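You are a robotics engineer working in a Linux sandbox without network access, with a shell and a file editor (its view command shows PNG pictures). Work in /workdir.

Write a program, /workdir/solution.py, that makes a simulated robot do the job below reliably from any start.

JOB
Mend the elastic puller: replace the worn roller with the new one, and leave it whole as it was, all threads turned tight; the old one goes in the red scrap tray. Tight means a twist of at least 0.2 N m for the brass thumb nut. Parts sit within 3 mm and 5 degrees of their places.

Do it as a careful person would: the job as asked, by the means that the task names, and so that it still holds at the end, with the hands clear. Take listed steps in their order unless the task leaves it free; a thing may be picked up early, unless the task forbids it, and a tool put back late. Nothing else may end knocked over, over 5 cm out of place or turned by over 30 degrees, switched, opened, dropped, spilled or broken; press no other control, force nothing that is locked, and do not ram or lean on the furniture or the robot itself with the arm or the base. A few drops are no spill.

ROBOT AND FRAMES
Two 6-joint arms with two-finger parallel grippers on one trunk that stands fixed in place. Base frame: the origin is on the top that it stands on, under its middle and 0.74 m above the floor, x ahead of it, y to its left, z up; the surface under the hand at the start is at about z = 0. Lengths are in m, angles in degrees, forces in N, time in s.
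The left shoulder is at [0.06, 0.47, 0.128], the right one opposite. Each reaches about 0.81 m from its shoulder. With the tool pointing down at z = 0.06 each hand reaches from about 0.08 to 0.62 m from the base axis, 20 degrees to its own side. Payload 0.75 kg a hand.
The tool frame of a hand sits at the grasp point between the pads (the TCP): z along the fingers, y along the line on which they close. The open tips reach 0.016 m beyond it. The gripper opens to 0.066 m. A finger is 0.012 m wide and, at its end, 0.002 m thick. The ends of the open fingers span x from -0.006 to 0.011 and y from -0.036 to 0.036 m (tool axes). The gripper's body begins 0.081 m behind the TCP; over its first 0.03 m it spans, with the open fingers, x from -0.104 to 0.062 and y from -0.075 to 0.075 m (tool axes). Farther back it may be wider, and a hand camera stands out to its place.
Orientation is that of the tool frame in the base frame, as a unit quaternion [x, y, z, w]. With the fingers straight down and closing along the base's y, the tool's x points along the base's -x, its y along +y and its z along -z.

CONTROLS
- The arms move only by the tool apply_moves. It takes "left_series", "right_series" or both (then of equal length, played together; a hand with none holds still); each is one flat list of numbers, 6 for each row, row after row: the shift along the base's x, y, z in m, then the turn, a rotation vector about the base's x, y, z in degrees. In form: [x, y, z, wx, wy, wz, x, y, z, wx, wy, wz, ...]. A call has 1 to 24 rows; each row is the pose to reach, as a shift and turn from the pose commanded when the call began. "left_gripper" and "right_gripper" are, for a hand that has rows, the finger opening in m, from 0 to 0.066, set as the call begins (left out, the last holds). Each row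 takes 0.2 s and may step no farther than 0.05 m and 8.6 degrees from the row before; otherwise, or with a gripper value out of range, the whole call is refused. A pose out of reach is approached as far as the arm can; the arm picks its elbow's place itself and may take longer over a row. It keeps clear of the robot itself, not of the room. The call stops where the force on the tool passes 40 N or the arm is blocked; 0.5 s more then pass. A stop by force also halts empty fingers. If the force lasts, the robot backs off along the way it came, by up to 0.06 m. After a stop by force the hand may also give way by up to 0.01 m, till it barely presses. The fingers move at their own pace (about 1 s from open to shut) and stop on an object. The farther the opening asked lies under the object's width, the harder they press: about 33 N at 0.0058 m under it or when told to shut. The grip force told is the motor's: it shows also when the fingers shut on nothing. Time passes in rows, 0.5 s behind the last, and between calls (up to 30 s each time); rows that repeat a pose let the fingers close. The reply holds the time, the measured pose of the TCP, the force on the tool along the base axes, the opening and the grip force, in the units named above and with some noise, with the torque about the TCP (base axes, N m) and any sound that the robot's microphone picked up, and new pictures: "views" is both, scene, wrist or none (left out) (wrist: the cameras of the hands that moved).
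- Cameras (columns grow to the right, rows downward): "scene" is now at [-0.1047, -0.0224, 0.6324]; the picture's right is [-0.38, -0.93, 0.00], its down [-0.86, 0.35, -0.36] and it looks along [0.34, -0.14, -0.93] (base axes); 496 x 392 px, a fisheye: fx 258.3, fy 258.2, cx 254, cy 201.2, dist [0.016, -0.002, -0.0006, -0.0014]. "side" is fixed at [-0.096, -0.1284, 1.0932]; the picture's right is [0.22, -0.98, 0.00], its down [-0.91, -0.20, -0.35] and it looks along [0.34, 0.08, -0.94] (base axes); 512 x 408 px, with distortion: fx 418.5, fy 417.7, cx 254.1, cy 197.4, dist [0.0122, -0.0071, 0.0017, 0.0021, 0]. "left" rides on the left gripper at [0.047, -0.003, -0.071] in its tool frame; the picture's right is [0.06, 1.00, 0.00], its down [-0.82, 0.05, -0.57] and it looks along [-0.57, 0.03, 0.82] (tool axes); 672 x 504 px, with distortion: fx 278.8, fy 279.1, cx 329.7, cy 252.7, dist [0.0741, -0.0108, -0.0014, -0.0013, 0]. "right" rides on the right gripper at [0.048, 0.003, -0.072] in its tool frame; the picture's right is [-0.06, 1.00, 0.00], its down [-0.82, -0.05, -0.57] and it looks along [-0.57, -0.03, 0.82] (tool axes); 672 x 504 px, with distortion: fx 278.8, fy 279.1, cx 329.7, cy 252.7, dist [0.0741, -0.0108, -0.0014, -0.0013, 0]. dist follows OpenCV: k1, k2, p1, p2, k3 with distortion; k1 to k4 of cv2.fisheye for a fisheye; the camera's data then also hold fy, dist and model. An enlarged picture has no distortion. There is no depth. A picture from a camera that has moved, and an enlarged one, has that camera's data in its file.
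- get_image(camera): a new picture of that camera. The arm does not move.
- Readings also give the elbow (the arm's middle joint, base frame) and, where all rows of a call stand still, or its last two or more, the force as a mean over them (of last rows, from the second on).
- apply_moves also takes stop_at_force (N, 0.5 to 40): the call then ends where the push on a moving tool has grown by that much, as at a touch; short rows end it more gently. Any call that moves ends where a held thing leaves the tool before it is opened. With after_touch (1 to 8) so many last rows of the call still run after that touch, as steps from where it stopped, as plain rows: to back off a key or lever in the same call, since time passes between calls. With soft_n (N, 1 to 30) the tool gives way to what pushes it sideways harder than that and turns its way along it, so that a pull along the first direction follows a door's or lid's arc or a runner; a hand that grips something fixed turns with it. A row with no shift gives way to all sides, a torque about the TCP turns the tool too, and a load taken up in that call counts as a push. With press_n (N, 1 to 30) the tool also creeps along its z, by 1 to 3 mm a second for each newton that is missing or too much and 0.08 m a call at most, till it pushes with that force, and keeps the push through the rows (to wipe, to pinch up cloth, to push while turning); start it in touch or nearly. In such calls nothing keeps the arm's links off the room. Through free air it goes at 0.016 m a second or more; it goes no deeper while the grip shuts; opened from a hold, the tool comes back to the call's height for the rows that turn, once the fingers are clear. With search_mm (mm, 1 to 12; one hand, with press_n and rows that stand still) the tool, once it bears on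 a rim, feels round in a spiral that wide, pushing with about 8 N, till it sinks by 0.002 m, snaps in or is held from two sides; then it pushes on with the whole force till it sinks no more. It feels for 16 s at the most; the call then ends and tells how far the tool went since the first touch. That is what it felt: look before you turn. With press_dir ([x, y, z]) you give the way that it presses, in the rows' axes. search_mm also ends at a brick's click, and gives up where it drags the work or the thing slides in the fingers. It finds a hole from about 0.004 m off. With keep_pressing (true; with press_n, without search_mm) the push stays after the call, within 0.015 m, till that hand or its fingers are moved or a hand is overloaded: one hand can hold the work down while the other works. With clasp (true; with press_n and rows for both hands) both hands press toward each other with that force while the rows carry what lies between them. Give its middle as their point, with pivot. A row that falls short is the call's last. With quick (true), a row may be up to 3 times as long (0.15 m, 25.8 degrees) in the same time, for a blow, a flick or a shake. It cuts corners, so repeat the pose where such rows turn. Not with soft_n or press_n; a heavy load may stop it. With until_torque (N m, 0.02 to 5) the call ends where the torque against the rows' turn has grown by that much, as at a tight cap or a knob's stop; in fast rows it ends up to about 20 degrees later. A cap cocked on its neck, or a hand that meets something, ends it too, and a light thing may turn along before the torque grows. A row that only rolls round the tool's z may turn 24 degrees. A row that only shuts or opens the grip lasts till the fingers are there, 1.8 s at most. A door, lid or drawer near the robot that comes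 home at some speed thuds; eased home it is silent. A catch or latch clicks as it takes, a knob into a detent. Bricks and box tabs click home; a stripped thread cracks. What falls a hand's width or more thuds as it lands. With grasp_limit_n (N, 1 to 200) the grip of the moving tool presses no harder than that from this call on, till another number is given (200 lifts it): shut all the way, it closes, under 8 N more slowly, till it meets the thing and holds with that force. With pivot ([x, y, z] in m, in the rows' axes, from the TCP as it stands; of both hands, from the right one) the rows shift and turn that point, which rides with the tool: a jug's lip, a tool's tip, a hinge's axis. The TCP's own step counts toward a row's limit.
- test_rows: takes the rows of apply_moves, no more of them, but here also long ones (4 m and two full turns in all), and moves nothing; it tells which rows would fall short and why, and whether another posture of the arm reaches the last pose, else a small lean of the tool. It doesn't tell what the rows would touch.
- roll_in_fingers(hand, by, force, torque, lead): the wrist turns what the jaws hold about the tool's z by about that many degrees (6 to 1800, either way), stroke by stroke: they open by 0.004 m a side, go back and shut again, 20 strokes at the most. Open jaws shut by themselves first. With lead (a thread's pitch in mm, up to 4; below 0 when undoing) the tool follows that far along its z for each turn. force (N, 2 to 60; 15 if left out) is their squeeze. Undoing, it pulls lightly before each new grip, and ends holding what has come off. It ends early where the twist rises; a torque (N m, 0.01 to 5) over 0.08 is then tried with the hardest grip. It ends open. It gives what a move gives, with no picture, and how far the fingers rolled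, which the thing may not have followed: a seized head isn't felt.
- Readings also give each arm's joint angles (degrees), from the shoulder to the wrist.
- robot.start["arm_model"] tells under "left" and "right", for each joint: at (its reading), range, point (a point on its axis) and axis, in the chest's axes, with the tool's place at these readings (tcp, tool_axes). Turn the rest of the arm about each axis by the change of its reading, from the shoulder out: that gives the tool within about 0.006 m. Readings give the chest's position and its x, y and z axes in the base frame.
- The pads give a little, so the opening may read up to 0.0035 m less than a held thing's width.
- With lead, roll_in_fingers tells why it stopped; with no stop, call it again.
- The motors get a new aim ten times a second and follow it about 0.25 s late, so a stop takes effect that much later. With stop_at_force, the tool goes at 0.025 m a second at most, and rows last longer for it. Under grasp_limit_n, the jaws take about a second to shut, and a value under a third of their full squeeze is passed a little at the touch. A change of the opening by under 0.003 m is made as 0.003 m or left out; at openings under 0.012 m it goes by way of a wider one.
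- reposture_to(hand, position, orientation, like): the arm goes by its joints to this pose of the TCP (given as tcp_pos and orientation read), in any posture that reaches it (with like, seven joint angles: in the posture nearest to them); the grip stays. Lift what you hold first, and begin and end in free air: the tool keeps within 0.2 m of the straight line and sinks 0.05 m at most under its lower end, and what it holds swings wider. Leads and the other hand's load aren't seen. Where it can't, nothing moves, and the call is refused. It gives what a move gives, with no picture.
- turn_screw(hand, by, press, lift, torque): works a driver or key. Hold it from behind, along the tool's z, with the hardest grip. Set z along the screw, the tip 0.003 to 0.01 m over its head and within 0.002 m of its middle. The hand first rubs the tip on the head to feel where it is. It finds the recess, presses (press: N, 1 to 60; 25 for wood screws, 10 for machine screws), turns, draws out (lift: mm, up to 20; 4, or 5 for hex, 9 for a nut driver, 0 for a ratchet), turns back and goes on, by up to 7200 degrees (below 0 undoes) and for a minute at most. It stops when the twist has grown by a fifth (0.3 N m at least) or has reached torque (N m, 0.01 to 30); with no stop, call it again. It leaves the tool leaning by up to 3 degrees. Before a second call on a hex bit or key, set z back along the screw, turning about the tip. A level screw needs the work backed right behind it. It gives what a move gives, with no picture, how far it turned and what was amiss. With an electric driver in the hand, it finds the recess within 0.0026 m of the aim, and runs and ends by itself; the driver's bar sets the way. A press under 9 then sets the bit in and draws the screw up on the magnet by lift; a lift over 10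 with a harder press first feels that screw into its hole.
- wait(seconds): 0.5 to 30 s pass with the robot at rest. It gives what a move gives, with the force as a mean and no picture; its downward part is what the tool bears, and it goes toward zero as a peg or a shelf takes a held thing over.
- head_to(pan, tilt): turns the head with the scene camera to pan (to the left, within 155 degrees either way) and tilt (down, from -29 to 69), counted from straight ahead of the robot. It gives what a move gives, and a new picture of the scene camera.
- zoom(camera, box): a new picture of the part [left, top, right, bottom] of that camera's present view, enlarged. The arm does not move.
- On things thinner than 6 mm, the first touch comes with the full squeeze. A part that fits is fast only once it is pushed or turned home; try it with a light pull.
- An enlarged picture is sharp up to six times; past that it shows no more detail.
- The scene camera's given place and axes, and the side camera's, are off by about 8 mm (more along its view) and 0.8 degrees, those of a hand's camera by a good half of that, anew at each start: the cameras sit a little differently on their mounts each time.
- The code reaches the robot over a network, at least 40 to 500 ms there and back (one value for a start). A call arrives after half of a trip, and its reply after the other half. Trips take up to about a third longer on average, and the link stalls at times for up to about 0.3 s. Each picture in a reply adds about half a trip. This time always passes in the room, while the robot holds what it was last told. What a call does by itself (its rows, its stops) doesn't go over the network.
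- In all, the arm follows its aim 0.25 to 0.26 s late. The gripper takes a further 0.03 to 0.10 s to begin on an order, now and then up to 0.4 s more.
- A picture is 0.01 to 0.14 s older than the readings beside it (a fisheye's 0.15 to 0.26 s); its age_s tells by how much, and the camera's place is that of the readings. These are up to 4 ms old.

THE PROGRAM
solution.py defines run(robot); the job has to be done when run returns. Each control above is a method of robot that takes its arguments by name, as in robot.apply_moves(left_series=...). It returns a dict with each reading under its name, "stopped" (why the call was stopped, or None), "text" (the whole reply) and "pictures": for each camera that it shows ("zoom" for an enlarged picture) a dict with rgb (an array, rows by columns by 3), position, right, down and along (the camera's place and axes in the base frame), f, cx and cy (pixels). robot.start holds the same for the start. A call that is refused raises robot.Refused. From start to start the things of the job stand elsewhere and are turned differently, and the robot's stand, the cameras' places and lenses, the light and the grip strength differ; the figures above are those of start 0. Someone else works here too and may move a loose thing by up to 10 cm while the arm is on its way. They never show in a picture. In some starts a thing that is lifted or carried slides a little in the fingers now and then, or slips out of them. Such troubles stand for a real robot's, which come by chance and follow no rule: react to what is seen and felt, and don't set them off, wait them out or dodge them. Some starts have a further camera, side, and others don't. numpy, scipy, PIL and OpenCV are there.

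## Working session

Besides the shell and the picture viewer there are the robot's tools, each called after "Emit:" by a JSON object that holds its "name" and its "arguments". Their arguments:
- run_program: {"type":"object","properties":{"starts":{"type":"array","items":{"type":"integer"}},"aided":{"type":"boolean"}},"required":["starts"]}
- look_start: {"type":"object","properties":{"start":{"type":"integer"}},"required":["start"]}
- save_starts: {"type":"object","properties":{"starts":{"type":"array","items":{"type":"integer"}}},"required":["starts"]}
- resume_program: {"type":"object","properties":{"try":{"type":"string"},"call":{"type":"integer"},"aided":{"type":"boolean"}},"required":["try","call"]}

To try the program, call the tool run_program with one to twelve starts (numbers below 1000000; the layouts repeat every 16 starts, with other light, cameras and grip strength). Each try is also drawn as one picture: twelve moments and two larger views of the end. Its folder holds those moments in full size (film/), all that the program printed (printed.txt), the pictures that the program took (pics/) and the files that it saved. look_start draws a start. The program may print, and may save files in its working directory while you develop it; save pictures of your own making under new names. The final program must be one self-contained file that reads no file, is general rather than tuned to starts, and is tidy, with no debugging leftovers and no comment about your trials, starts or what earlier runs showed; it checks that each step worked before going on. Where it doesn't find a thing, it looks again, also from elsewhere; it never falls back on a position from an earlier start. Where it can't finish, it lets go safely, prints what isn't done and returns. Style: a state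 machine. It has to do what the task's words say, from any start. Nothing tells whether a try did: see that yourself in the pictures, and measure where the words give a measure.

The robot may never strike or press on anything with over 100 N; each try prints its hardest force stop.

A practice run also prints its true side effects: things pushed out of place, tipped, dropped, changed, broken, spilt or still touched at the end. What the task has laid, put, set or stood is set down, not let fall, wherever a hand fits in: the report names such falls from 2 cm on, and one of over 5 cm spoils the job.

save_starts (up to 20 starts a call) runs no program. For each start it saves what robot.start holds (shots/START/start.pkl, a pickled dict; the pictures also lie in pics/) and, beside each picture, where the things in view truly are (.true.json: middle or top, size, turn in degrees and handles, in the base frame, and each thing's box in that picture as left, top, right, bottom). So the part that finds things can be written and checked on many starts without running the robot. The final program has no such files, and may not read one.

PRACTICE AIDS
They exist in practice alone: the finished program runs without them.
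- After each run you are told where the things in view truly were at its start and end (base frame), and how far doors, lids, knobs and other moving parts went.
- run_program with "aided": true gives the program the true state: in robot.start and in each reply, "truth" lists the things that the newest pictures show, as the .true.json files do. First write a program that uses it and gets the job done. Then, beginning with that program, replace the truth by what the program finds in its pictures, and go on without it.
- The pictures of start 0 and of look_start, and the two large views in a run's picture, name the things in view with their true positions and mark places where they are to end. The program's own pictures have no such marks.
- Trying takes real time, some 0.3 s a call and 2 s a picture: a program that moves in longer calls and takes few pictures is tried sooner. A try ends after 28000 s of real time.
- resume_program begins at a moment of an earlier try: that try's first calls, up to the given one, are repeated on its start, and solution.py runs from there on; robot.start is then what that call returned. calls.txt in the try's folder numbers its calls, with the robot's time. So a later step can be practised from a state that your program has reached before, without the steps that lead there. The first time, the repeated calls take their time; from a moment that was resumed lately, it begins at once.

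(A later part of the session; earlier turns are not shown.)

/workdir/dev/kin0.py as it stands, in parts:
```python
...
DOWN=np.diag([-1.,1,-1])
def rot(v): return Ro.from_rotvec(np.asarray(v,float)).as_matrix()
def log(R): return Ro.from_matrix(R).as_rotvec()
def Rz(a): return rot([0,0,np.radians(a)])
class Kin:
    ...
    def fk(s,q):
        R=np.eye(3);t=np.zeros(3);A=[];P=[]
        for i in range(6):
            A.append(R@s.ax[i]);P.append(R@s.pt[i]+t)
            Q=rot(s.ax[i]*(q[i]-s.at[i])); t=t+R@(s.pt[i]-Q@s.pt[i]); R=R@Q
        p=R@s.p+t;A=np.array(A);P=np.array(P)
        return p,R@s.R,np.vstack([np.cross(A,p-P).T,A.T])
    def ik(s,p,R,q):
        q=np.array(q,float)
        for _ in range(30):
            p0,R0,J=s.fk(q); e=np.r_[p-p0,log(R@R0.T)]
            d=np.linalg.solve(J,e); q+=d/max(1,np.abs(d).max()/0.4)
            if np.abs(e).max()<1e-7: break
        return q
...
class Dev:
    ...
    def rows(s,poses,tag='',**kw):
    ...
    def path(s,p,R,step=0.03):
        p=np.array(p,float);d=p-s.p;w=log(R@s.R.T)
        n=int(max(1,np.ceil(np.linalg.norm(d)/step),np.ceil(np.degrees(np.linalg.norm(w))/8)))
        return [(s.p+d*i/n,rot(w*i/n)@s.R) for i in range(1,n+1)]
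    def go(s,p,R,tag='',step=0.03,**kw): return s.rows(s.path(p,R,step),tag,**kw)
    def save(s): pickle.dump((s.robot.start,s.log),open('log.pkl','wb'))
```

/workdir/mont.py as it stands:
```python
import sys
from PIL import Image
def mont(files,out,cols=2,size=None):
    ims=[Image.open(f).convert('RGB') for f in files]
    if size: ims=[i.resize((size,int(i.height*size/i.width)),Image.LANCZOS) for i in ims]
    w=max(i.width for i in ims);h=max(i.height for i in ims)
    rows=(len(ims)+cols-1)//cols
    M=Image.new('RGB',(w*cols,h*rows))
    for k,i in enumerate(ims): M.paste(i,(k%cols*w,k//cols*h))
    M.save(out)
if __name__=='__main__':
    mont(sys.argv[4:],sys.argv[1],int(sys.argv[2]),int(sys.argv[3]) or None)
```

Emit:
{"name": "run_program", "arguments": {"starts": [0,1,5], "aided": true}}

```text
start 0: the program ran to its end; ended at 111 s after 128 calls; force stops 0; side effects: none; picture: runs/004_start0/film.png
truly, at the start (base frame, m): new roller middle [0.282, 0.016, 0.013], turned 30.0 degrees; side flange middle [0.295, -0.11, 0.098], turned -90.0 degrees; bearing bridge middle [0.295, -0.11, 0.111], turned -90.0 degrees; brass thumb nut middle [0.295, -0.056, 0.125], turned -90.0 degrees; brass thumb nut middle [0.295, -0.164, 0.125], turned -90.0 degrees; hand wheel middle [0.295, -0.11, 0.128], turned -90.0 degrees; worn roller middle [0.295, -0.11, 0.079], turned -90.0 degrees; red scrap tray top [0.156, -0.19, 0.004], turned 148.0 degrees; cartridge heater middle [0.308, 0.425, 0.03], turned -90.0 degrees; cartridge heater middle [0.272, 0.425, 0.03], turned -90.0 degrees; cartridge heater middle [0.236, 0.425, 0.03], turned -90.0 degrees; cup die leaflet middle [0.554, 0.285, 0.133], turned -90.0 degrees; elastic puller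 leaflet middle [0.519, -0.174, 0.133], turned -96.0 degrees; scrap tray middle [0.156, -0.19, 0.015], turned 148.0 degrees; ceramic spacer middle [0.285, 0.16, 0.014], turned -90.0 degrees; ceramic spacer middle [0.23, 0.16, 0.014], turned -90.0 degrees
truly, at the end (base frame, m): new roller middle [0.282, 0.016, 0.013], turned 30.0 degrees; side flange middle [0.295, -0.11, 0.098], turned -90.0 degrees; bearing bridge middle [0.295, -0.11, 0.111], turned -90.0 degrees; brass thumb nut middle [0.295, -0.056, 0.125], turned -90.0 degrees; brass thumb nut middle [0.295, -0.164, 0.125], turned -90.0 degrees; hand wheel middle [0.295, -0.11, 0.128], turned -90.0 degrees; worn roller middle [0.295, -0.11, 0.079], turned -90.0 degrees; red scrap tray top [0.156, -0.19, 0.004], turned 148.0 degrees; scrap tray middle [0.156, -0.19, 0.015], turned 148.0 degrees; elastic puller leaflet middle [0.519, -0.174, 0.133], turned -96.0 degrees; cartridge heater middle [0.308, 0.425, 0.03], turned -90.0 degrees; steel thumb nut middle [0.285, 0.1, 0.012], turned -90.0 degrees; cartridge heater middle [0.272, 0.425, 0.03], turned -90.0 degrees; steel thumb nut middle [0.23, 0.1, 0.012], turned -90.0 degrees; cartridge heater middle [0.236, 0.425, 0.03], turned -90.0 degrees; cup die leaflet middle [0.554, 0.285, 0.133], turned -90.0 degrees

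start 1: the program ran to its end; ended at 102 s after 128 calls; force stops 0; side effects: none; picture: runs/004_start1/film.png
truly, at the start (base frame, m): new roller middle [0.345, 0.016, 0.013], turned -22.0 degrees; side flange middle [0.295, -0.11, 0.098], turned -90.0 degrees; bearing bridge middle [0.295, -0.11, 0.111], turned -90.0 degrees; brass thumb nut middle [0.295, -0.056, 0.125], turned -90.0 degrees; brass thumb nut middle [0.295, -0.164, 0.125], turned -90.0 degrees; hand wheel middle [0.295, -0.11, 0.128], turned -90.0 degrees; worn roller middle [0.295, -0.11, 0.079], turned -90.0 degrees; red scrap tray top [0.172, -0.095, 0.004], turned 27.0 degrees; cartridge heater middle [0.308, 0.425, 0.03], turned -90.0 degrees; cartridge heater middle [0.272, 0.425, 0.03], turned -90.0 degrees; cartridge heater middle [0.236, 0.425, 0.03], turned -90.0 degrees; elastic puller leaflet middle [0.521, -0.273, 0.133], turned -93.0 degrees; scrap tray middle [0.172, -0.095, 0.015], turned 27.0 degrees; cup die leaflet middle [0.554, 0.285, 0.133], turned -90.0 degrees; steel thumb nut middle [0.285, 0.1, 0.012], turned -90.0 degrees; steel thumb nut middle [0.23, 0.1, 0.012], turned -90.0 degrees
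truly, at the end (base frame, m): new roller middle [0.345, 0.016, 0.013], turned -22.0 degrees; side flange middle [0.295, -0.11, 0.098], turned -90.0 degrees; bearing bridge middle [0.295, -0.11, 0.111], turned -90.0 degrees; brass thumb nut middle [0.295, -0.056, 0.125], turned -90.0 degrees; brass thumb nut middle [0.295, -0.164, 0.125], turned -90.0 degrees; hand wheel middle [0.295, -0.11, 0.128], turned -90.0 degrees; red scrap tray top [0.172, -0.095, 0.004], turned 27.0 degrees; scrap tray middle [0.172, -0.095, 0.015], turned 27.0 degrees; steel thumb nut middle [0.285, 0.1, 0.012], turned -90.0 degrees; steel thumb nut middle [0.23, 0.1, 0.012], turned -90.0 degrees; cartridge heater middle [0.308, 0.425, 0.03], turned -90.0 degrees; cartridge heater middle [0.272, 0.425, 0.03], turned -90.0 degrees; elastic puller leaflet middle [0.521, -0.273, 0.133], turned -93.0 degrees; cartridge heater middle [0.236, 0.425, 0.03], turned -90.0 degrees; insulating plate middle [0.36, 0.125, 0.011], turned -90.0 degrees; ceramic spacer middle [0.285, 0.16, 0.014], turned -90.0 degrees

start 5: the program ran to its end; ended at 140 s after 128 calls; force stops 0; side effects: none; picture: runs/004_start5/film.png
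truly, at the start (base frame, m): new roller middle [0.211, 0.037, 0.013], turned -50.0 degrees; side flange middle [0.295, -0.11, 0.098], turned -90.0 degrees; bearing bridge middle [0.295, -0.11, 0.111], turned -90.0 degrees; brass thumb nut middle [0.295, -0.056, 0.125], turned -90.0 degrees; brass thumb nut middle [0.295, -0.164, 0.125], turned -90.0 degrees; hand wheel middle [0.295, -0.11, 0.128], turned -90.0 degrees; worn roller middle [0.295, -0.11, 0.079], turned -90.0 degrees; red scrap tray top [0.115, -0.154, 0.004], turned 18.0 degrees; cartridge heater middle [0.308, 0.425, 0.03], turned -90.0 degrees; cartridge heater middle [0.272, 0.425, 0.03], turned -90.0 degrees; cartridge heater middle [0.236, 0.425, 0.03], turned -90.0 degrees; elastic puller leaflet middle [0.491, -0.214, 0.133], turned -86.0 degrees; cup die leaflet middle [0.554, 0.285, 0.133], turned -90.0 degrees; scrap tray middle [0.115, -0.154, 0.015], turned 18.0 degrees; ceramic spacer middle [0.285, 0.16, 0.014], turned -90.0 degrees; ceramic spacer middle [0.23, 0.16, 0.014], turned -90.0 degrees
truly, at the end (base frame, m): new roller middle [0.211, 0.037, 0.013], turned -50.0 degrees; side flange middle [0.295, -0.11, 0.098], turned -90.0 degrees; bearing bridge middle [0.295, -0.11, 0.111], turned -90.0 degrees; brass thumb nut middle [0.295, -0.056, 0.125], turned -90.0 degrees; brass thumb nut middle [0.295, -0.164, 0.125], turned -90.0 degrees; hand wheel middle [0.295, -0.11, 0.128], turned -90.0 degrees; worn roller middle [0.295, -0.11, 0.079], turned -90.0 degrees; red scrap tray top [0.115, -0.154, 0.004], turned 18.0 degrees; elastic puller leaflet middle [0.491, -0.214, 0.133], turned -86.0 degrees; scrap tray middle [0.115, -0.154, 0.015], turned 18.0 degrees; steel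 thumb nut middle [0.285, 0.1, 0.012], turned -90.0 degrees; steel thumb nut middle [0.23, 0.1, 0.012], turned -90.0 degrees; cartridge heater middle [0.308, 0.425, 0.03], turned -90.0 degrees; cartridge heater middle [0.272, 0.425, 0.03], turned -90.0 degrees; cartridge heater middle [0.236, 0.425, 0.03], turned -90.0 degrees; insulating plate middle [0.36, 0.125, 0.011], turned -90.0 degrees
```

```bash
cd /workdir; python3 -c "import matplotlib; print(matplotlib.__version__)"; cat > /tmp/a.py <<'E'
import sys; sys.path.insert(0,'dev')
from kin0 import *
np.set_printoptions(linewidth=200,precision=2,suppress=True)
for s in (0,1,5):
    st,lg=pickle.load(open(f'runs/004_start{s}/log.pkl','rb'));k=Kin(st)
    print('start',s)
    for j in range(6):
        e=[];
        for tag,p,R,r in lg:
            if tag!=f'j{j}':continue
            q=k.q(r);qc=k.ik(p,R,q); q2=k.ik(np.array(r['right_tcp_pos']),Ro.from_quat(r['right_orientation']).as_matrix(),q)
            e.append(np.degrees((q2[j]+q[j])/2-qc[j]))
        print(j,np.array(e))
    print('fk-read',np.degrees(q2-q))
E
python3 /tmp/a.py
```

```text
start 0
0 [0.05 0.11 0.16 0.14 0.12 0.24 0.54 0.5  0.74 0.65 0.73 0.54 0.84 0.75 0.76 0.44 0.21 0.06 0.06 0.12 0.16]
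1 [ 0.39  0.08 -0.17 -0.11 -0.13 -0.21  0.17  0.49  0.77  1.05  0.99  1.27  1.28  1.26  1.38  0.97  0.68  0.36  0.07 -0.22 -0.1 ]
2 [-0.09 -0.2   0.05  0.18 -0.11 -0.14  0.18  0.4   0.62  0.63  0.49  0.72  0.8   0.68  0.56  0.26  0.31  0.32  0.06  0.02  0.24]
3 [-0.92 -0.7  -1.   -1.16 -0.94 -0.74 -0.65 -0.35 -0.74 -0.44 -0.62 -0.22 -0.44 -0.54 -0.71 -0.85 -1.14 -0.74 -0.99 -0.87 -1.12]
4 [-0.06 -0.17 -0.19 -0.09 -0.13 -0.35  0.05  0.24 -0.    0.29 -0.04  0.32  0.31  0.27  0.11 -0.35 -0.28 -0.37 -0.04 -0.17 -0.12]
5 [ 0.05  0.12 -0.12  0.28 -0.02  0.34  0.64  0.66  0.74  0.95  0.85  1.16  0.87  0.66  0.92  0.58  0.26  0.33  0.08 -0.1   0.04]
fk-read [-0.04  0.01  0.    0.09  0.09  0.08]
start 1
0 [-0.28 -0.06 -0.24 -0.27 -0.08 -0.15  0.15  0.28  0.34  0.45  0.38  0.37  0.63  0.44  0.46  0.16 -0.14 -0.27 -0.09 -0.26 -0.27]
1 [-0.11 -0.44 -0.68 -0.53 -0.7  -0.67 -0.34 -0.05  0.26  0.57  0.55  0.8   0.56  0.57  0.86  0.43  0.09 -0.18 -0.49 -0.82 -0.86]
2 [0.76 0.73 0.68 0.65 0.76 0.5  0.87 1.18 1.03 1.22 1.04 1.03 1.13 1.08 1.   0.7  0.53 0.6  0.31 0.33 0.44]
3 [-0.48 -0.51 -0.5  -0.55 -0.58 -0.62 -0.17  0.13 -0.03 -0.15 -0.11 -0.18 -0.11 -0.06 -0.15 -0.13 -0.43 -0.24 -0.49 -0.21 -0.61]
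4 [-0.46 -0.77 -0.66 -0.88 -0.57 -0.59 -0.19 -0.13 -0.28 -0.3  -0.01 -0.29 -0.52 -0.21 -0.58 -0.84 -0.52 -0.84 -0.85 -0.46 -0.82]
5 [-0.03 -0.03  0.09  0.02 -0.28  0.14  0.44  0.52  0.82  0.4   0.8   0.53  0.74  0.53  0.83  0.5   0.22 -0.1  -0.4   0.03 -0.16]
fk-read [-0.03 -0.03  0.02 -0.07 -0.06  0.09]
start 5
0 [-0.24 -0.2  -0.28 -0.16 -0.17 -0.06  0.26  0.56  0.56  0.68  0.54  0.46  0.55  0.26  0.56  0.24 -0.07 -0.13 -0.17 -0.16 -0.08]
1 [ 0.09 -0.2  -0.5  -0.53 -0.68 -0.7  -0.38 -0.09  0.2   0.5   0.89  0.98  0.81  0.56  0.73  0.42  0.08 -0.24 -0.52 -0.53 -0.45]
2 [0.7  0.69 0.57 0.69 0.57 0.48 0.78 1.06 1.31 1.39 1.75 1.52 1.62 1.64 1.65 1.31 1.12 0.85 0.61 0.61 0.61]
3 [-0.75 -0.41 -0.71 -0.46 -0.76 -0.7  -0.44 -0.28 -0.24 -0.14 -0.36 -0.23 -0.32 -0.05 -0.32 -0.58 -0.64 -0.29 -0.57 -0.86 -0.54]
4 [-0.82 -0.36 -0.66 -0.92 -0.52 -0.36 -0.24  0.07 -0.51 -0.4  -0.16 -0.5  -0.11 -0.29 -0.22 -0.66 -0.38 -0.59 -0.69 -0.46 -0.81]
5 [ 0.11  0.05 -0.03 -0.23 -0.08 -0.11  0.28  0.61  0.58  0.78  0.42  0.67  0.36  0.65  0.7   0.01 -0.23  0.06 -0.13 -0.34 -0.05]
fk-read [ 0.01 -0.06  0.06  0.   -0.02 -0.07]Traceback (most recent call last):
  File "<string>", line 1, in <module>
    import matplotlib; print(matplotlib.__version__)
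    ^^^^^^^^^^^^^^^^^
ModuleNotFoundError: No module named 'matplotlib'
```

```bash
cd /workdir; cat dev/kin0.py - > solution.py <<'E'
def run(robot):
    a=Dev(robot)
    a.go([0.295,-0.11,0.3],DOWN); a.go([0.295,-0.11,0.2],DOWN)
    q0=a.k.ik(a.p,a.R,a.k.q(a.r))
    F=lambda d: a.k.fk(q0+np.radians(d))[:2]
    band=np.array([.32,.7,-.35,.2,-.2,.35])
    for i in range(8):
        a.rows([F(band*4),F(band*4),F(band*4),F(band*2),F(band*1),F(0*band)],tag='rep')
    for i in range(5):
        a.rows([F(0*band)]*5,tag='hold')
    rng=np.random.default_rng(0)
    for name,amps in [('d1',[1.6,-1.5,1.4,-1.3,1.2,-1.1,1,-.9,.8,-.7,0]),('d2',[2.5,-2.3,2.1,-1.9,1.7,-1.5,1.3,-1.1,.9,-.7,0]),('d3',[1.5,1.5,-1.35,-1.35,1.2,1.2,-1.05,-1.05,.9,.9,-.75,-.75,.6,.6,0])]:
        for i in range(8):
            d=rng.choice([-1,1],6)*band*3
            a.rows([F(d),F(d),F(0*band)]+[F(band*x) for x in amps],tag=name)
    for i in range(30):
        a.rows([F(np.array([1,0,0,0,0,1])*(0.5+0.04*i))],tag='fine')
    a.save()
E
cat > /tmp/a.py <<'E'
import sys; sys.path.insert(0,'dev')
from kin0 import *
np.set_printoptions(linewidth=200,precision=2,suppress=True)
st,lg=pickle.load(open(sys.argv[1]+'/log.pkl','rb'));k=Kin(st)
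for tag,p,R,r in lg:
    q=k.q(r);qc=k.ik(p,R,q); q2=k.ik(np.array(r['right_tcp_pos']),Ro.from_quat(r['right_orientation']).as_matrix(),q)
    if tag=='fine': print(np.degrees(qc[[0,5]]),np.degrees(q2[[0,5]]),end=';')
    else: print(tag,np.degrees(q2-qc),(np.array(r['right_tcp_pos'])-p)*1000,r['right_ft_force'],r['clock'])
E
```

```text
(no output)
```

Emit:
{"name": "run_program", "arguments": {"starts": [0], "aided": true}}

```text
start 0: the program ran to its end; ended at 141 s after 69 calls; force stops 0; side effects: none; picture: runs/005_start0/film.png
truly, at the start (base frame, m): new roller middle [0.282, 0.016, 0.013], turned 30.0 degrees; side flange middle [0.295, -0.11, 0.098], turned -90.0 degrees; bearing bridge middle [0.295, -0.11, 0.111], turned -90.0 degrees; brass thumb nut middle [0.295, -0.056, 0.125], turned -90.0 degrees; brass thumb nut middle [0.295, -0.164, 0.125], turned -90.0 degrees; hand wheel middle [0.295, -0.11, 0.128], turned -90.0 degrees; worn roller middle [0.295, -0.11, 0.079], turned -90.0 degrees; red scrap tray top [0.156, -0.19, 0.004], turned 148.0 degrees; cartridge heater middle [0.308, 0.425, 0.03], turned -90.0 degrees; cartridge heater middle [0.272, 0.425, 0.03], turned -90.0 degrees; cartridge heater middle [0.236, 0.425, 0.03], turned -90.0 degrees; cup die leaflet middle [0.554, 0.285, 0.133], turned -90.0 degrees; elastic puller leaflet middle [0.519, -0.174, 0.133], turned -96.0 degrees; scrap tray middle [0.156, -0.19, 0.015], turned 148.0 degrees; ceramic spacer middle [0.285, 0.16, 0.014], turned -90.0 degrees; ceramic spacer middle [0.23, 0.16, 0.014], turned -90.0 degrees
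truly, at the end (base frame, m): new roller middle [0.282, 0.016, 0.013], turned 30.0 degrees; side flange middle [0.295, -0.11, 0.098], turned -90.0 degrees; bearing bridge middle [0.295, -0.11, 0.111], turned -90.0 degrees; brass thumb nut middle [0.295, -0.056, 0.125], turned -90.0 degrees; brass thumb nut middle [0.295, -0.164, 0.125], turned -90.0 degrees; hand wheel middle [0.295, -0.11, 0.128], turned -90.0 degrees; worn roller middle [0.295, -0.11, 0.079], turned -90.0 degrees; red scrap tray top [0.156, -0.19, 0.004], turned 148.0 degrees; scrap tray middle [0.156, -0.19, 0.015], turned 148.0 degrees; elastic puller leaflet middle [0.519, -0.174, 0.133], turned -96.0 degrees; cartridge heater middle [0.308, 0.425, 0.03], turned -90.0 degrees; steel thumb nut middle [0.285, 0.1, 0.012], turned -90.0 degrees; steel thumb nut middle [0.23, 0.1, 0.012], turned -90.0 degrees; cartridge heater middle [0.272, 0.425, 0.03], turned -90.0 degrees; cartridge heater middle [0.236, 0.425, 0.03], turned -90.0 degrees; insulating plate middle [0.36, 0.125, 0.011], turned -90.0 degrees
```

```bash
cd /workdir; python3 /tmp/a.py runs/005_start0
```

```text
 [ 0.11  0.07  0.53 -0.57  0.01 -0.21] [ 0.5 -1.2 -3.1] [-5.7, -9.4, -6.8] 2.6
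 [ 0.22  1.08 -0.47 -0.65  0.61  0.35] [ 1.   0.4 -5.6] [6.6, 8.8, 2.7] 4.1
rep [ 0.68  1.34 -0.49 -0.58  0.28  0.69] [-1.3  3.7 -7.5] [5.5, 9.3, 2.2] 6.0
rep [ 0.51  1.1  -0.18 -0.52  0.11  0.4 ] [-0.8  2.4 -7.3] [4.7, 9.4, 1.5] 7.8
rep [ 0.5   1.2  -0.38 -0.43  0.27  0.28] [-0.9  2.8 -7. ] [4.7, 8.4, 1.1] 9.6
rep [ 0.6   1.23 -0.19 -0.52 -0.    0.84] [-1.1  3.3 -8.2] [4.2, 9.7, 1.6] 11.5
rep [ 0.64  1.35 -0.46 -0.42  0.19  0.76] [-1.4  4.  -7.8] [5.6, 9.5, 2.0] 13.3
rep [ 0.63  1.14 -0.15 -0.46 -0.06  0.76] [-1.5  3.5 -7.8] [5.2, 9.1, 1.9] 15.2
rep [ 0.59  1.31 -0.21 -0.52 -0.08  0.6 ] [-0.8  3.6 -8.8] [5.6, 9.8, 1.6] 17.0
rep [ 0.61  1.27 -0.33 -0.52  0.09  0.5 ] [-1.   3.5 -7.8] [5.3, 9.2, 1.4] 18.8
hold [ 0.58  1.22 -0.26 -0.52  0.07  0.48] [-1.   3.2 -7.8] [4.8, 8.1, 1.9] 20.5
hold [ 0.56  1.15 -0.17 -0.52  0.05  0.45] [-1.   2.8 -7.7] [3.8, 8.3, 1.5] 22.1
hold [ 0.55  1.1  -0.13 -0.52  0.05  0.45] [-1.1  2.6 -7.6] [3.8, 8.1, 1.2] 23.8
hold [ 0.54  1.06 -0.09 -0.52  0.06  0.44] [-1.1  2.4 -7.5] [3.5, 7.2, 0.9] 25.4
hold [ 0.54  1.04 -0.05 -0.52  0.04  0.44] [-1.2  2.3 -7.5] [3.9, 7.2, 0.7] 27.0
d1 [ 0.48  0.68  0.18 -0.72  0.04  0.27] [-0.9  0.6 -6. ] [0.9, 3.3, 0.4] 30.5
d1 [ 0.37  0.37  0.46 -0.72  0.08  0.27] [-1.  -1.1 -5.1] [-0.6, 0.2, -1.6] 33.9
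d1 [ 0.38  0.78  0.09 -0.52  0.16  0.39] [-0.8  0.6 -6.3] [3.1, 5.7, 1.6] 37.4
d1 [ 0.43  0.66  0.53 -0.74 -0.04  0.45] [-1.1 -0.5 -7.7] [0.7, 0.3, -2.1] 40.8
d1 [ 0.3   0.74  0.33 -0.62 -0.11  0.2 ] [-0.   0.1 -7.3] [0.6, 3.4, -0.6] 44.2
d1 [ 0.45  0.51  0.46 -0.81 -0.13  0.36] [-0.8 -0.2 -6.2] [3.1, 3.5, 0.4] 47.7
d1 [ 0.4   0.46  0.46 -0.78  0.08  0.42] [-1.  -1.  -5.8] [-0.2, -1.2, -1.6] 51.1
d1 [ 0.37  0.57  0.38 -0.72 -0.04  0.16] [-0.5 -0.3 -6.2] [-1.8, -0.5, -2.0] 54.6
d2 [ 0.42  0.8  -0.21 -0.72  0.31  0.32] [-0.2  0.9 -4.9] [3.0, 4.7, 0.5] 58.0
d2 [ 0.44  0.4   0.53 -0.81 -0.08  0.35] [-1.  -0.7 -5.7] [2.2, 4.5, 0.6] 61.5
d2 [ 0.35  0.51  0.29 -0.68  0.26  0.25] [-0.9 -1.  -5.3] [1.2, 2.8, 0.7] 64.9
d2 [ 0.3   0.45  0.28 -0.74  0.43  0.55] [-0.8 -1.8 -4.8] [-1.6, -2.2, -2.1] 68.3
d2 [ 0.48  0.5   0.51 -0.78 -0.01  0.5 ] [-1.4 -0.5 -6.4] [-0.7, -1.2, -2.2] 71.8
d2 [ 0.5   0.8  -0.18 -0.75  0.13  0.28] [-0.3  1.6 -5. ] [4.0, 7.4, 3.4] 75.2
d2 [ 0.48  0.8   0.01 -0.81  0.04  0.61] [-0.2  1.1 -6. ] [4.7, 8.9, 3.2] 78.7
d2 [ 0.42  0.82  0.25 -0.74  0.09  0.55] [-0.6  0.1 -7.4] [1.7, 2.3, -0.2] 82.1
d3 [ 0.49  0.49  0.41 -0.65 -0.1   0.28] [-1.5  0.3 -5.8] [-1.9, -1.2, -2.0] 86.4
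d3 [ 0.45  0.75  0.07 -0.75 -0.08  0.24] [-0.1  1.2 -6. ] [2.9, 4.5, 0.9] 90.6
d3 [ 0.33  0.65 -0.08 -0.5   0.21  0.11] [-0.4  0.7 -4.4] [-0.4, -0.5, -0.1] 95.0
d3 [ 0.46  0.63  0.03 -0.75  0.08  0.14] [-0.5  0.8 -4.9] [1.2, 2.2, 0.1] 99.3
d3 [ 0.36  0.32  0.35 -0.75  0.07  0.38] [-0.7 -0.9 -4.2] [-1.4, -2.3, -1.9] 103.5
d3 [ 0.35  0.51  0.25 -0.65  0.05  0.36] [-0.5 -0.2 -5.1] [0.7, 0.4, 0.1] 107.8
d3 [ 0.39  0.59  0.29 -0.62  0.09  0.18] [-1.  -0.1 -5.9] [-0.5, -1.6, -1.7] 112.0
d3 [ 0.27  0.55  0.05 -0.72  0.29  0.06] [ 0.1 -0.7 -4.4] [-0.9, -1.6, -0.8] 116.2
[57.35 57.3 ] [57.55 57.16];[57.39 57.34] [57.55 57.16];[57.43 57.38] [57.55 57.16];[57.47 57.42] [57.56 57.18];[57.51 57.46] [57.56 57.3 ];[57.55 57.5 ] [57.75 57.49];[57.59 57.54] [57.76 57.5 ];[57.63 57.58] [57.91 57.65];[57.67 57.62] [57.91 57.65];[57.71 57.66] [57.92 57.65];[57.75 57.7 ] [57.92 57.65];[57.79 57.74] [58.03 57.76];[57.83 57.78] [58.03 57.76];[57.87 57.82] [58.11 57.84];[57.91 57.86] [58.12 57.85];[57.95 57.9 ] [58.13 57.86];[57.99 57.94] [58.3  58.03];[58.03 57.98] [58.36 58.09];[58.07 58.02] [58.37 58.11];[58.11 58.06] [58.39 58.13];[58.15 58.1 ] [58.45 58.19];[58.19 58.14] [58.53 58.27];[58.23 58.18] [58.56 58.3 ];[58.27 58.22] [58.61 58.34];[58.31 58.26] [58.6  58.33];[58.35 58.3 ] [58.64 58.38];[58.39 58.34] [58.79 58.52];[58.43 58.38] [58.79 58.52];[58.47 58.42] [58.83 58.57];[58.51 58.46] [58.84 58.58];
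```

```bash
cd /workdir
cat dev/kin0.py - > solution.py <<'E'
import time
def run(robot):
    t0=time.time()
    a=Dev(robot)
    c=np.array([t for t in robot.start['truth'] if t['name']=='bearing bridge'][0]['centre']);c[2]=0
    band=np.array([.32,.7,-.35,.2,-.2,.35])
    def shot(d,yaw,tilt=0,w=0.066):
        R=Rz(yaw)@rot([0,-np.radians(tilt),0])@DOWN
        q0=a.k.q(a.r)
        P=a.path(c+d,R)
        for p_,R_ in P: q0=a.k.ik(p_,R_,q0)
        a.rows(P+[a.k.fk(q0+np.radians(band*x))[:2] for x in [0,1.6,-1.5,1.4,-1.3,1.2,-1.1,1,-.9,.8,-.7,0]],tag='shot',views='wrist',right_gripper=w)
    a.go(c+[0,0,0.3],DOWN)
    shot([0,0,0.28],0);shot([0,0,0.22],0);shot([-0.04,0,0.22],0)
    for yaw in (0,-30,-60,-90,-45,0,30,60,90,120,150,180,90): shot([0,0,0.18],yaw)
    for yaw in (90,45,0): shot([0,0.054,0.17],yaw)
    for yaw in (0,45,90): shot([0,-0.054,0.17],yaw)
    shot([0,-0.15,0.17],90,20);shot([0,-0.15,0.10],90,30);shot([0,-0.2,0.10],90,0);shot([0,-0.2,0.05],90,0);shot([-0.1,-0.15,0.07],55,0)
    shot([-0.12,0,0.07],0,0);shot([-0.1,0,0.15],0,25);shot([-0.08,0.1,0.12],-45,15)
    for w in (0.066,0.05,0.035,0.02,0.0): shot([-0.02,0,0.2],0,0,w)
    a.save()
    print('real',time.time()-t0)
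E
```

```text
(no output)
```

Emit:
{"name": "run_program", "arguments": {"starts": [0,3], "aided": true}}

```text
start 0: the program ran to its end; ended at 142 s after 36 calls; force stops 0; side effects: none; picture: runs/006_start0/film.png
truly, at the start (base frame, m): new roller middle [0.282, 0.016, 0.013], turned 30.0 degrees; side flange middle [0.295, -0.11, 0.098], turned -90.0 degrees; bearing bridge middle [0.295, -0.11, 0.111], turned -90.0 degrees; brass thumb nut middle [0.295, -0.056, 0.125], turned -90.0 degrees; brass thumb nut middle [0.295, -0.164, 0.125], turned -90.0 degrees; hand wheel middle [0.295, -0.11, 0.128], turned -90.0 degrees; worn roller middle [0.295, -0.11, 0.079], turned -90.0 degrees; red scrap tray top [0.156, -0.19, 0.004], turned 148.0 degrees; cartridge heater middle [0.308, 0.425, 0.03], turned -90.0 degrees; cartridge heater middle [0.272, 0.425, 0.03], turned -90.0 degrees; cartridge heater middle [0.236, 0.425, 0.03], turned -90.0 degrees; cup die leaflet middle [0.554, 0.285, 0.133], turned -90.0 degrees; elastic puller leaflet middle [0.519, -0.174, 0.133], turned -96.0 degrees; scrap tray middle [0.156, -0.19, 0.015], turned 148.0 degrees; ceramic spacer middle [0.285, 0.16, 0.014], turned -90.0 degrees; ceramic spacer middle [0.23, 0.16, 0.014], turned -90.0 degrees
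truly, at the end (base frame, m): new roller middle [0.282, 0.016, 0.013], turned 30.0 degrees; side flange middle [0.295, -0.11, 0.098], turned -90.0 degrees; bearing bridge middle [0.295, -0.11, 0.111], turned -90.0 degrees; brass thumb nut middle [0.295, -0.056, 0.125], turned -90.0 degrees; brass thumb nut middle [0.295, -0.164, 0.125], turned -90.0 degrees; hand wheel middle [0.295, -0.11, 0.128], turned -90.0 degrees; worn roller middle [0.295, -0.11, 0.079], turned -90.0 degrees; red scrap tray top [0.156, -0.19, 0.004], turned 148.0 degrees; scrap tray middle [0.156, -0.19, 0.015], turned 148.0 degrees; cartridge heater middle [0.308, 0.425, 0.03], turned -90.0 degrees; elastic puller leaflet middle [0.519, -0.174, 0.133], turned -96.0 degrees; steel thumb nut middle [0.285, 0.1, 0.012], turned -90.0 degrees; steel thumb nut middle [0.23, 0.1, 0.012], turned -90.0 degrees; cartridge heater middle [0.272, 0.425, 0.03], turned -90.0 degrees; cartridge heater middle [0.236, 0.425, 0.03], turned -90.0 degrees; cup die leaflet middle [0.554, 0.285, 0.133], turned -90.0 degrees
real 89.62000465393066

start 3: the program ran to its end; ended at 137 s after 36 calls; force stops 0; side effects: none; picture: runs/006_start3/film.png
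truly, at the start (base frame, m): new roller middle [0.25, -0.121, 0.013], turned -29.0 degrees; side flange middle [0.345, -0.11, 0.098], turned -90.0 degrees; bearing bridge middle [0.345, -0.11, 0.111], turned -90.0 degrees; brass thumb nut middle [0.345, -0.056, 0.125], turned -90.0 degrees; brass thumb nut middle [0.345, -0.164, 0.125], turned -90.0 degrees; hand wheel middle [0.345, -0.11, 0.128], turned -90.0 degrees; red scrap tray top [0.378, -0.305, 0.004], turned 67.0 degrees; cartridge heater middle [0.358, 0.425, 0.03], turned -90.0 degrees; cartridge heater middle [0.322, 0.425, 0.03], turned -90.0 degrees; cartridge heater middle [0.286, 0.425, 0.03], turned -90.0 degrees; scrap tray middle [0.378, -0.305, 0.015], turned 67.0 degrees; cup die leaflet middle [0.604, 0.285, 0.133], turned -90.0 degrees; elastic puller leaflet middle [0.605, -0.264, 0.133], turned -90.0 degrees; ceramic spacer middle [0.335, 0.16, 0.014], turned -90.0 degrees; ceramic spacer middle [0.28, 0.16, 0.014], turned -90.0 degrees; insulating plate middle [0.41, 0.125, 0.011], turned -90.0 degrees
truly, at the end (base frame, m): new roller middle [0.25, -0.121, 0.013], turned -29.0 degrees; side flange middle [0.345, -0.11, 0.098], turned -90.0 degrees; bearing bridge middle [0.345, -0.11, 0.111], turned -90.0 degrees; brass thumb nut middle [0.345, -0.056, 0.125], turned -90.0 degrees; brass thumb nut middle [0.345, -0.164, 0.125], turned -90.0 degrees; hand wheel middle [0.345, -0.11, 0.128], turned -90.0 degrees; worn roller middle [0.345, -0.11, 0.079], turned -90.0 degrees; red scrap tray top [0.378, -0.305, 0.004], turned 67.0 degrees; cartridge heater middle [0.358, 0.425, 0.03], turned -90.0 degrees; cartridge heater middle [0.322, 0.425, 0.03], turned -90.0 degrees; steel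 thumb nut middle [0.335, 0.1, 0.012], turned -90.0 degrees; steel thumb nut middle [0.28, 0.1, 0.012], turned -90.0 degrees; cartridge heater middle [0.286, 0.425, 0.03], turned -90.0 degrees; scrap tray middle [0.378, -0.305, 0.015], turned 67.0 degrees; insulating plate middle [0.41, 0.125, 0.011], turned -90.0 degrees; ceramic spacer middle [0.335, 0.16, 0.014], turned -90.0 degrees
real 85.79298758506775
```

```bash
cd /workdir; python3 mont.py /tmp/m.png 6 330 $(ls runs/006_start0/pics/*right.png | tail -n +2)
```

```text
(no output)
```

View /tmp/m.png

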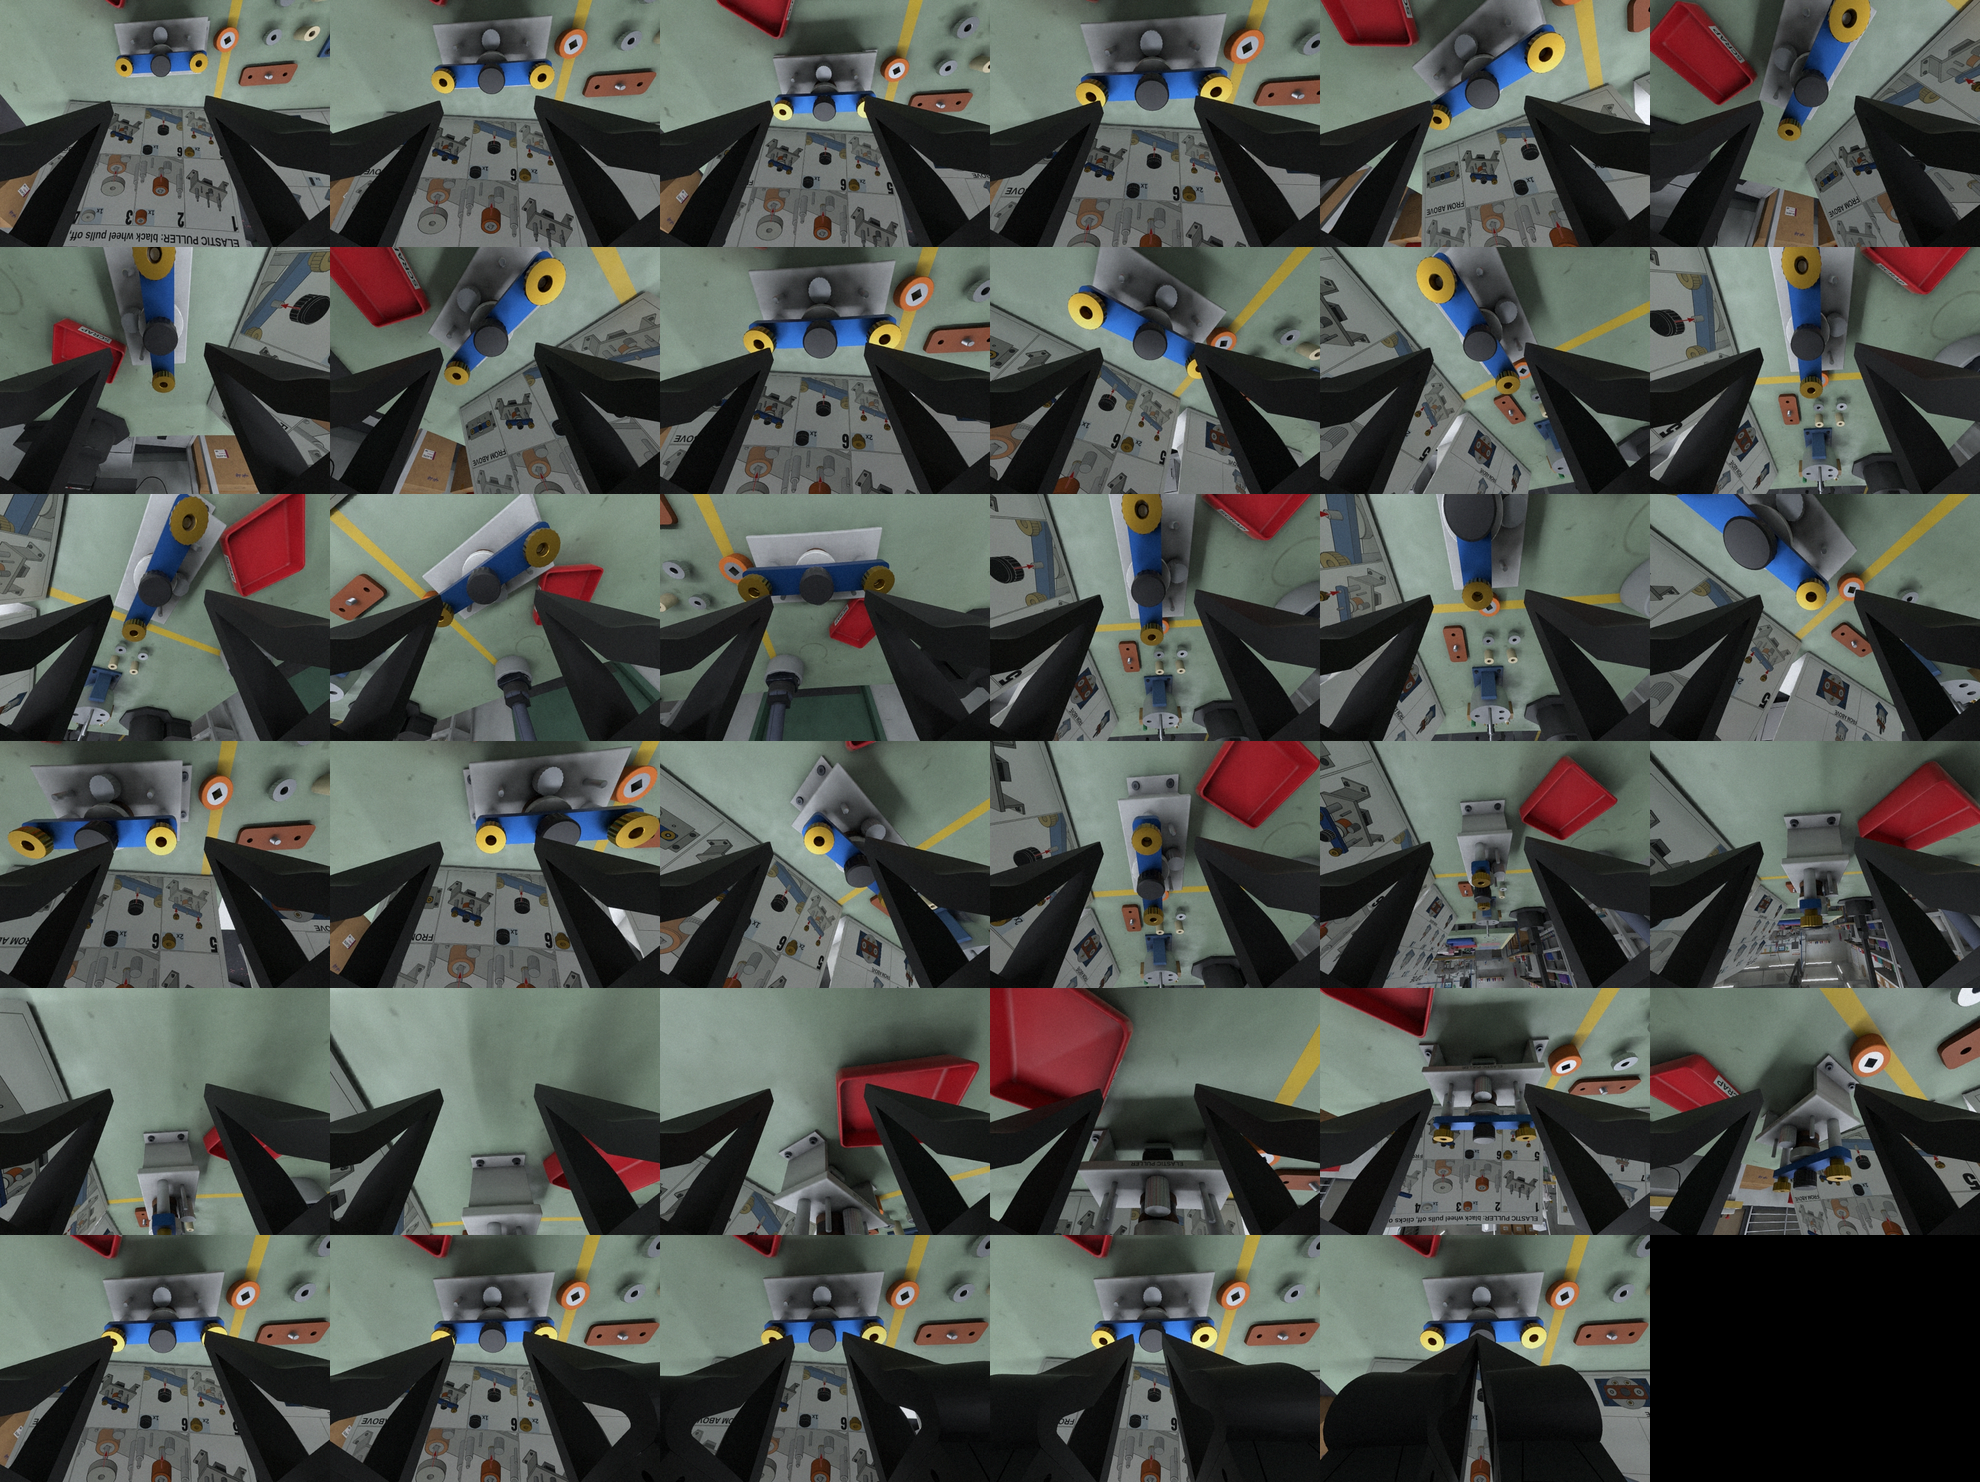

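```bash
cd /workdir
cat > /tmp/g.py <<'E'
import sys; sys.path.insert(0,'dev')
from kin0 import *
import cv2
st,lg=pickle.load(open('runs/006_start0/log.pkl','rb'))
sh=[r for t,p,R,r in lg if t=='shot']
def crop(i,x0,y0,w,h,s):
    im=sh[i]['pictures']['right']['rgb'][y0:y0+h,x0:x0+w]
    im=(255*(im/255.)**0.7).astype(np.uint8)
    im=cv2.resize(im,None,fx=s,fy=s,interpolation=cv2.INTER_CUBIC)
    for x in range(-(-x0//20)*20,x0+w,20):
        X=int((x-x0+.5)*s); cv2.line(im,(X,0),(X,8),(255,0,0)); cv2.putText(im,str(x),(X-12,20),0,.4,(255,0,0))
    for y in range(-(-y0//20)*20,y0+h,20):
        Y=int((y-y0+.5)*s); cv2.line(im,(0,Y),(8,Y),(255,0,0)); cv2.putText(im,str(y),(10,Y+4),0,.4,(255,0,0))
    return im
cv2.imwrite('/tmp/m.png',np.hstack([crop(28,180,80,310,250,3),crop(29,200,80,310,250,3)])[:,:,::-1])
E
python3 /tmp/g.py
```

```text
(no output)
```

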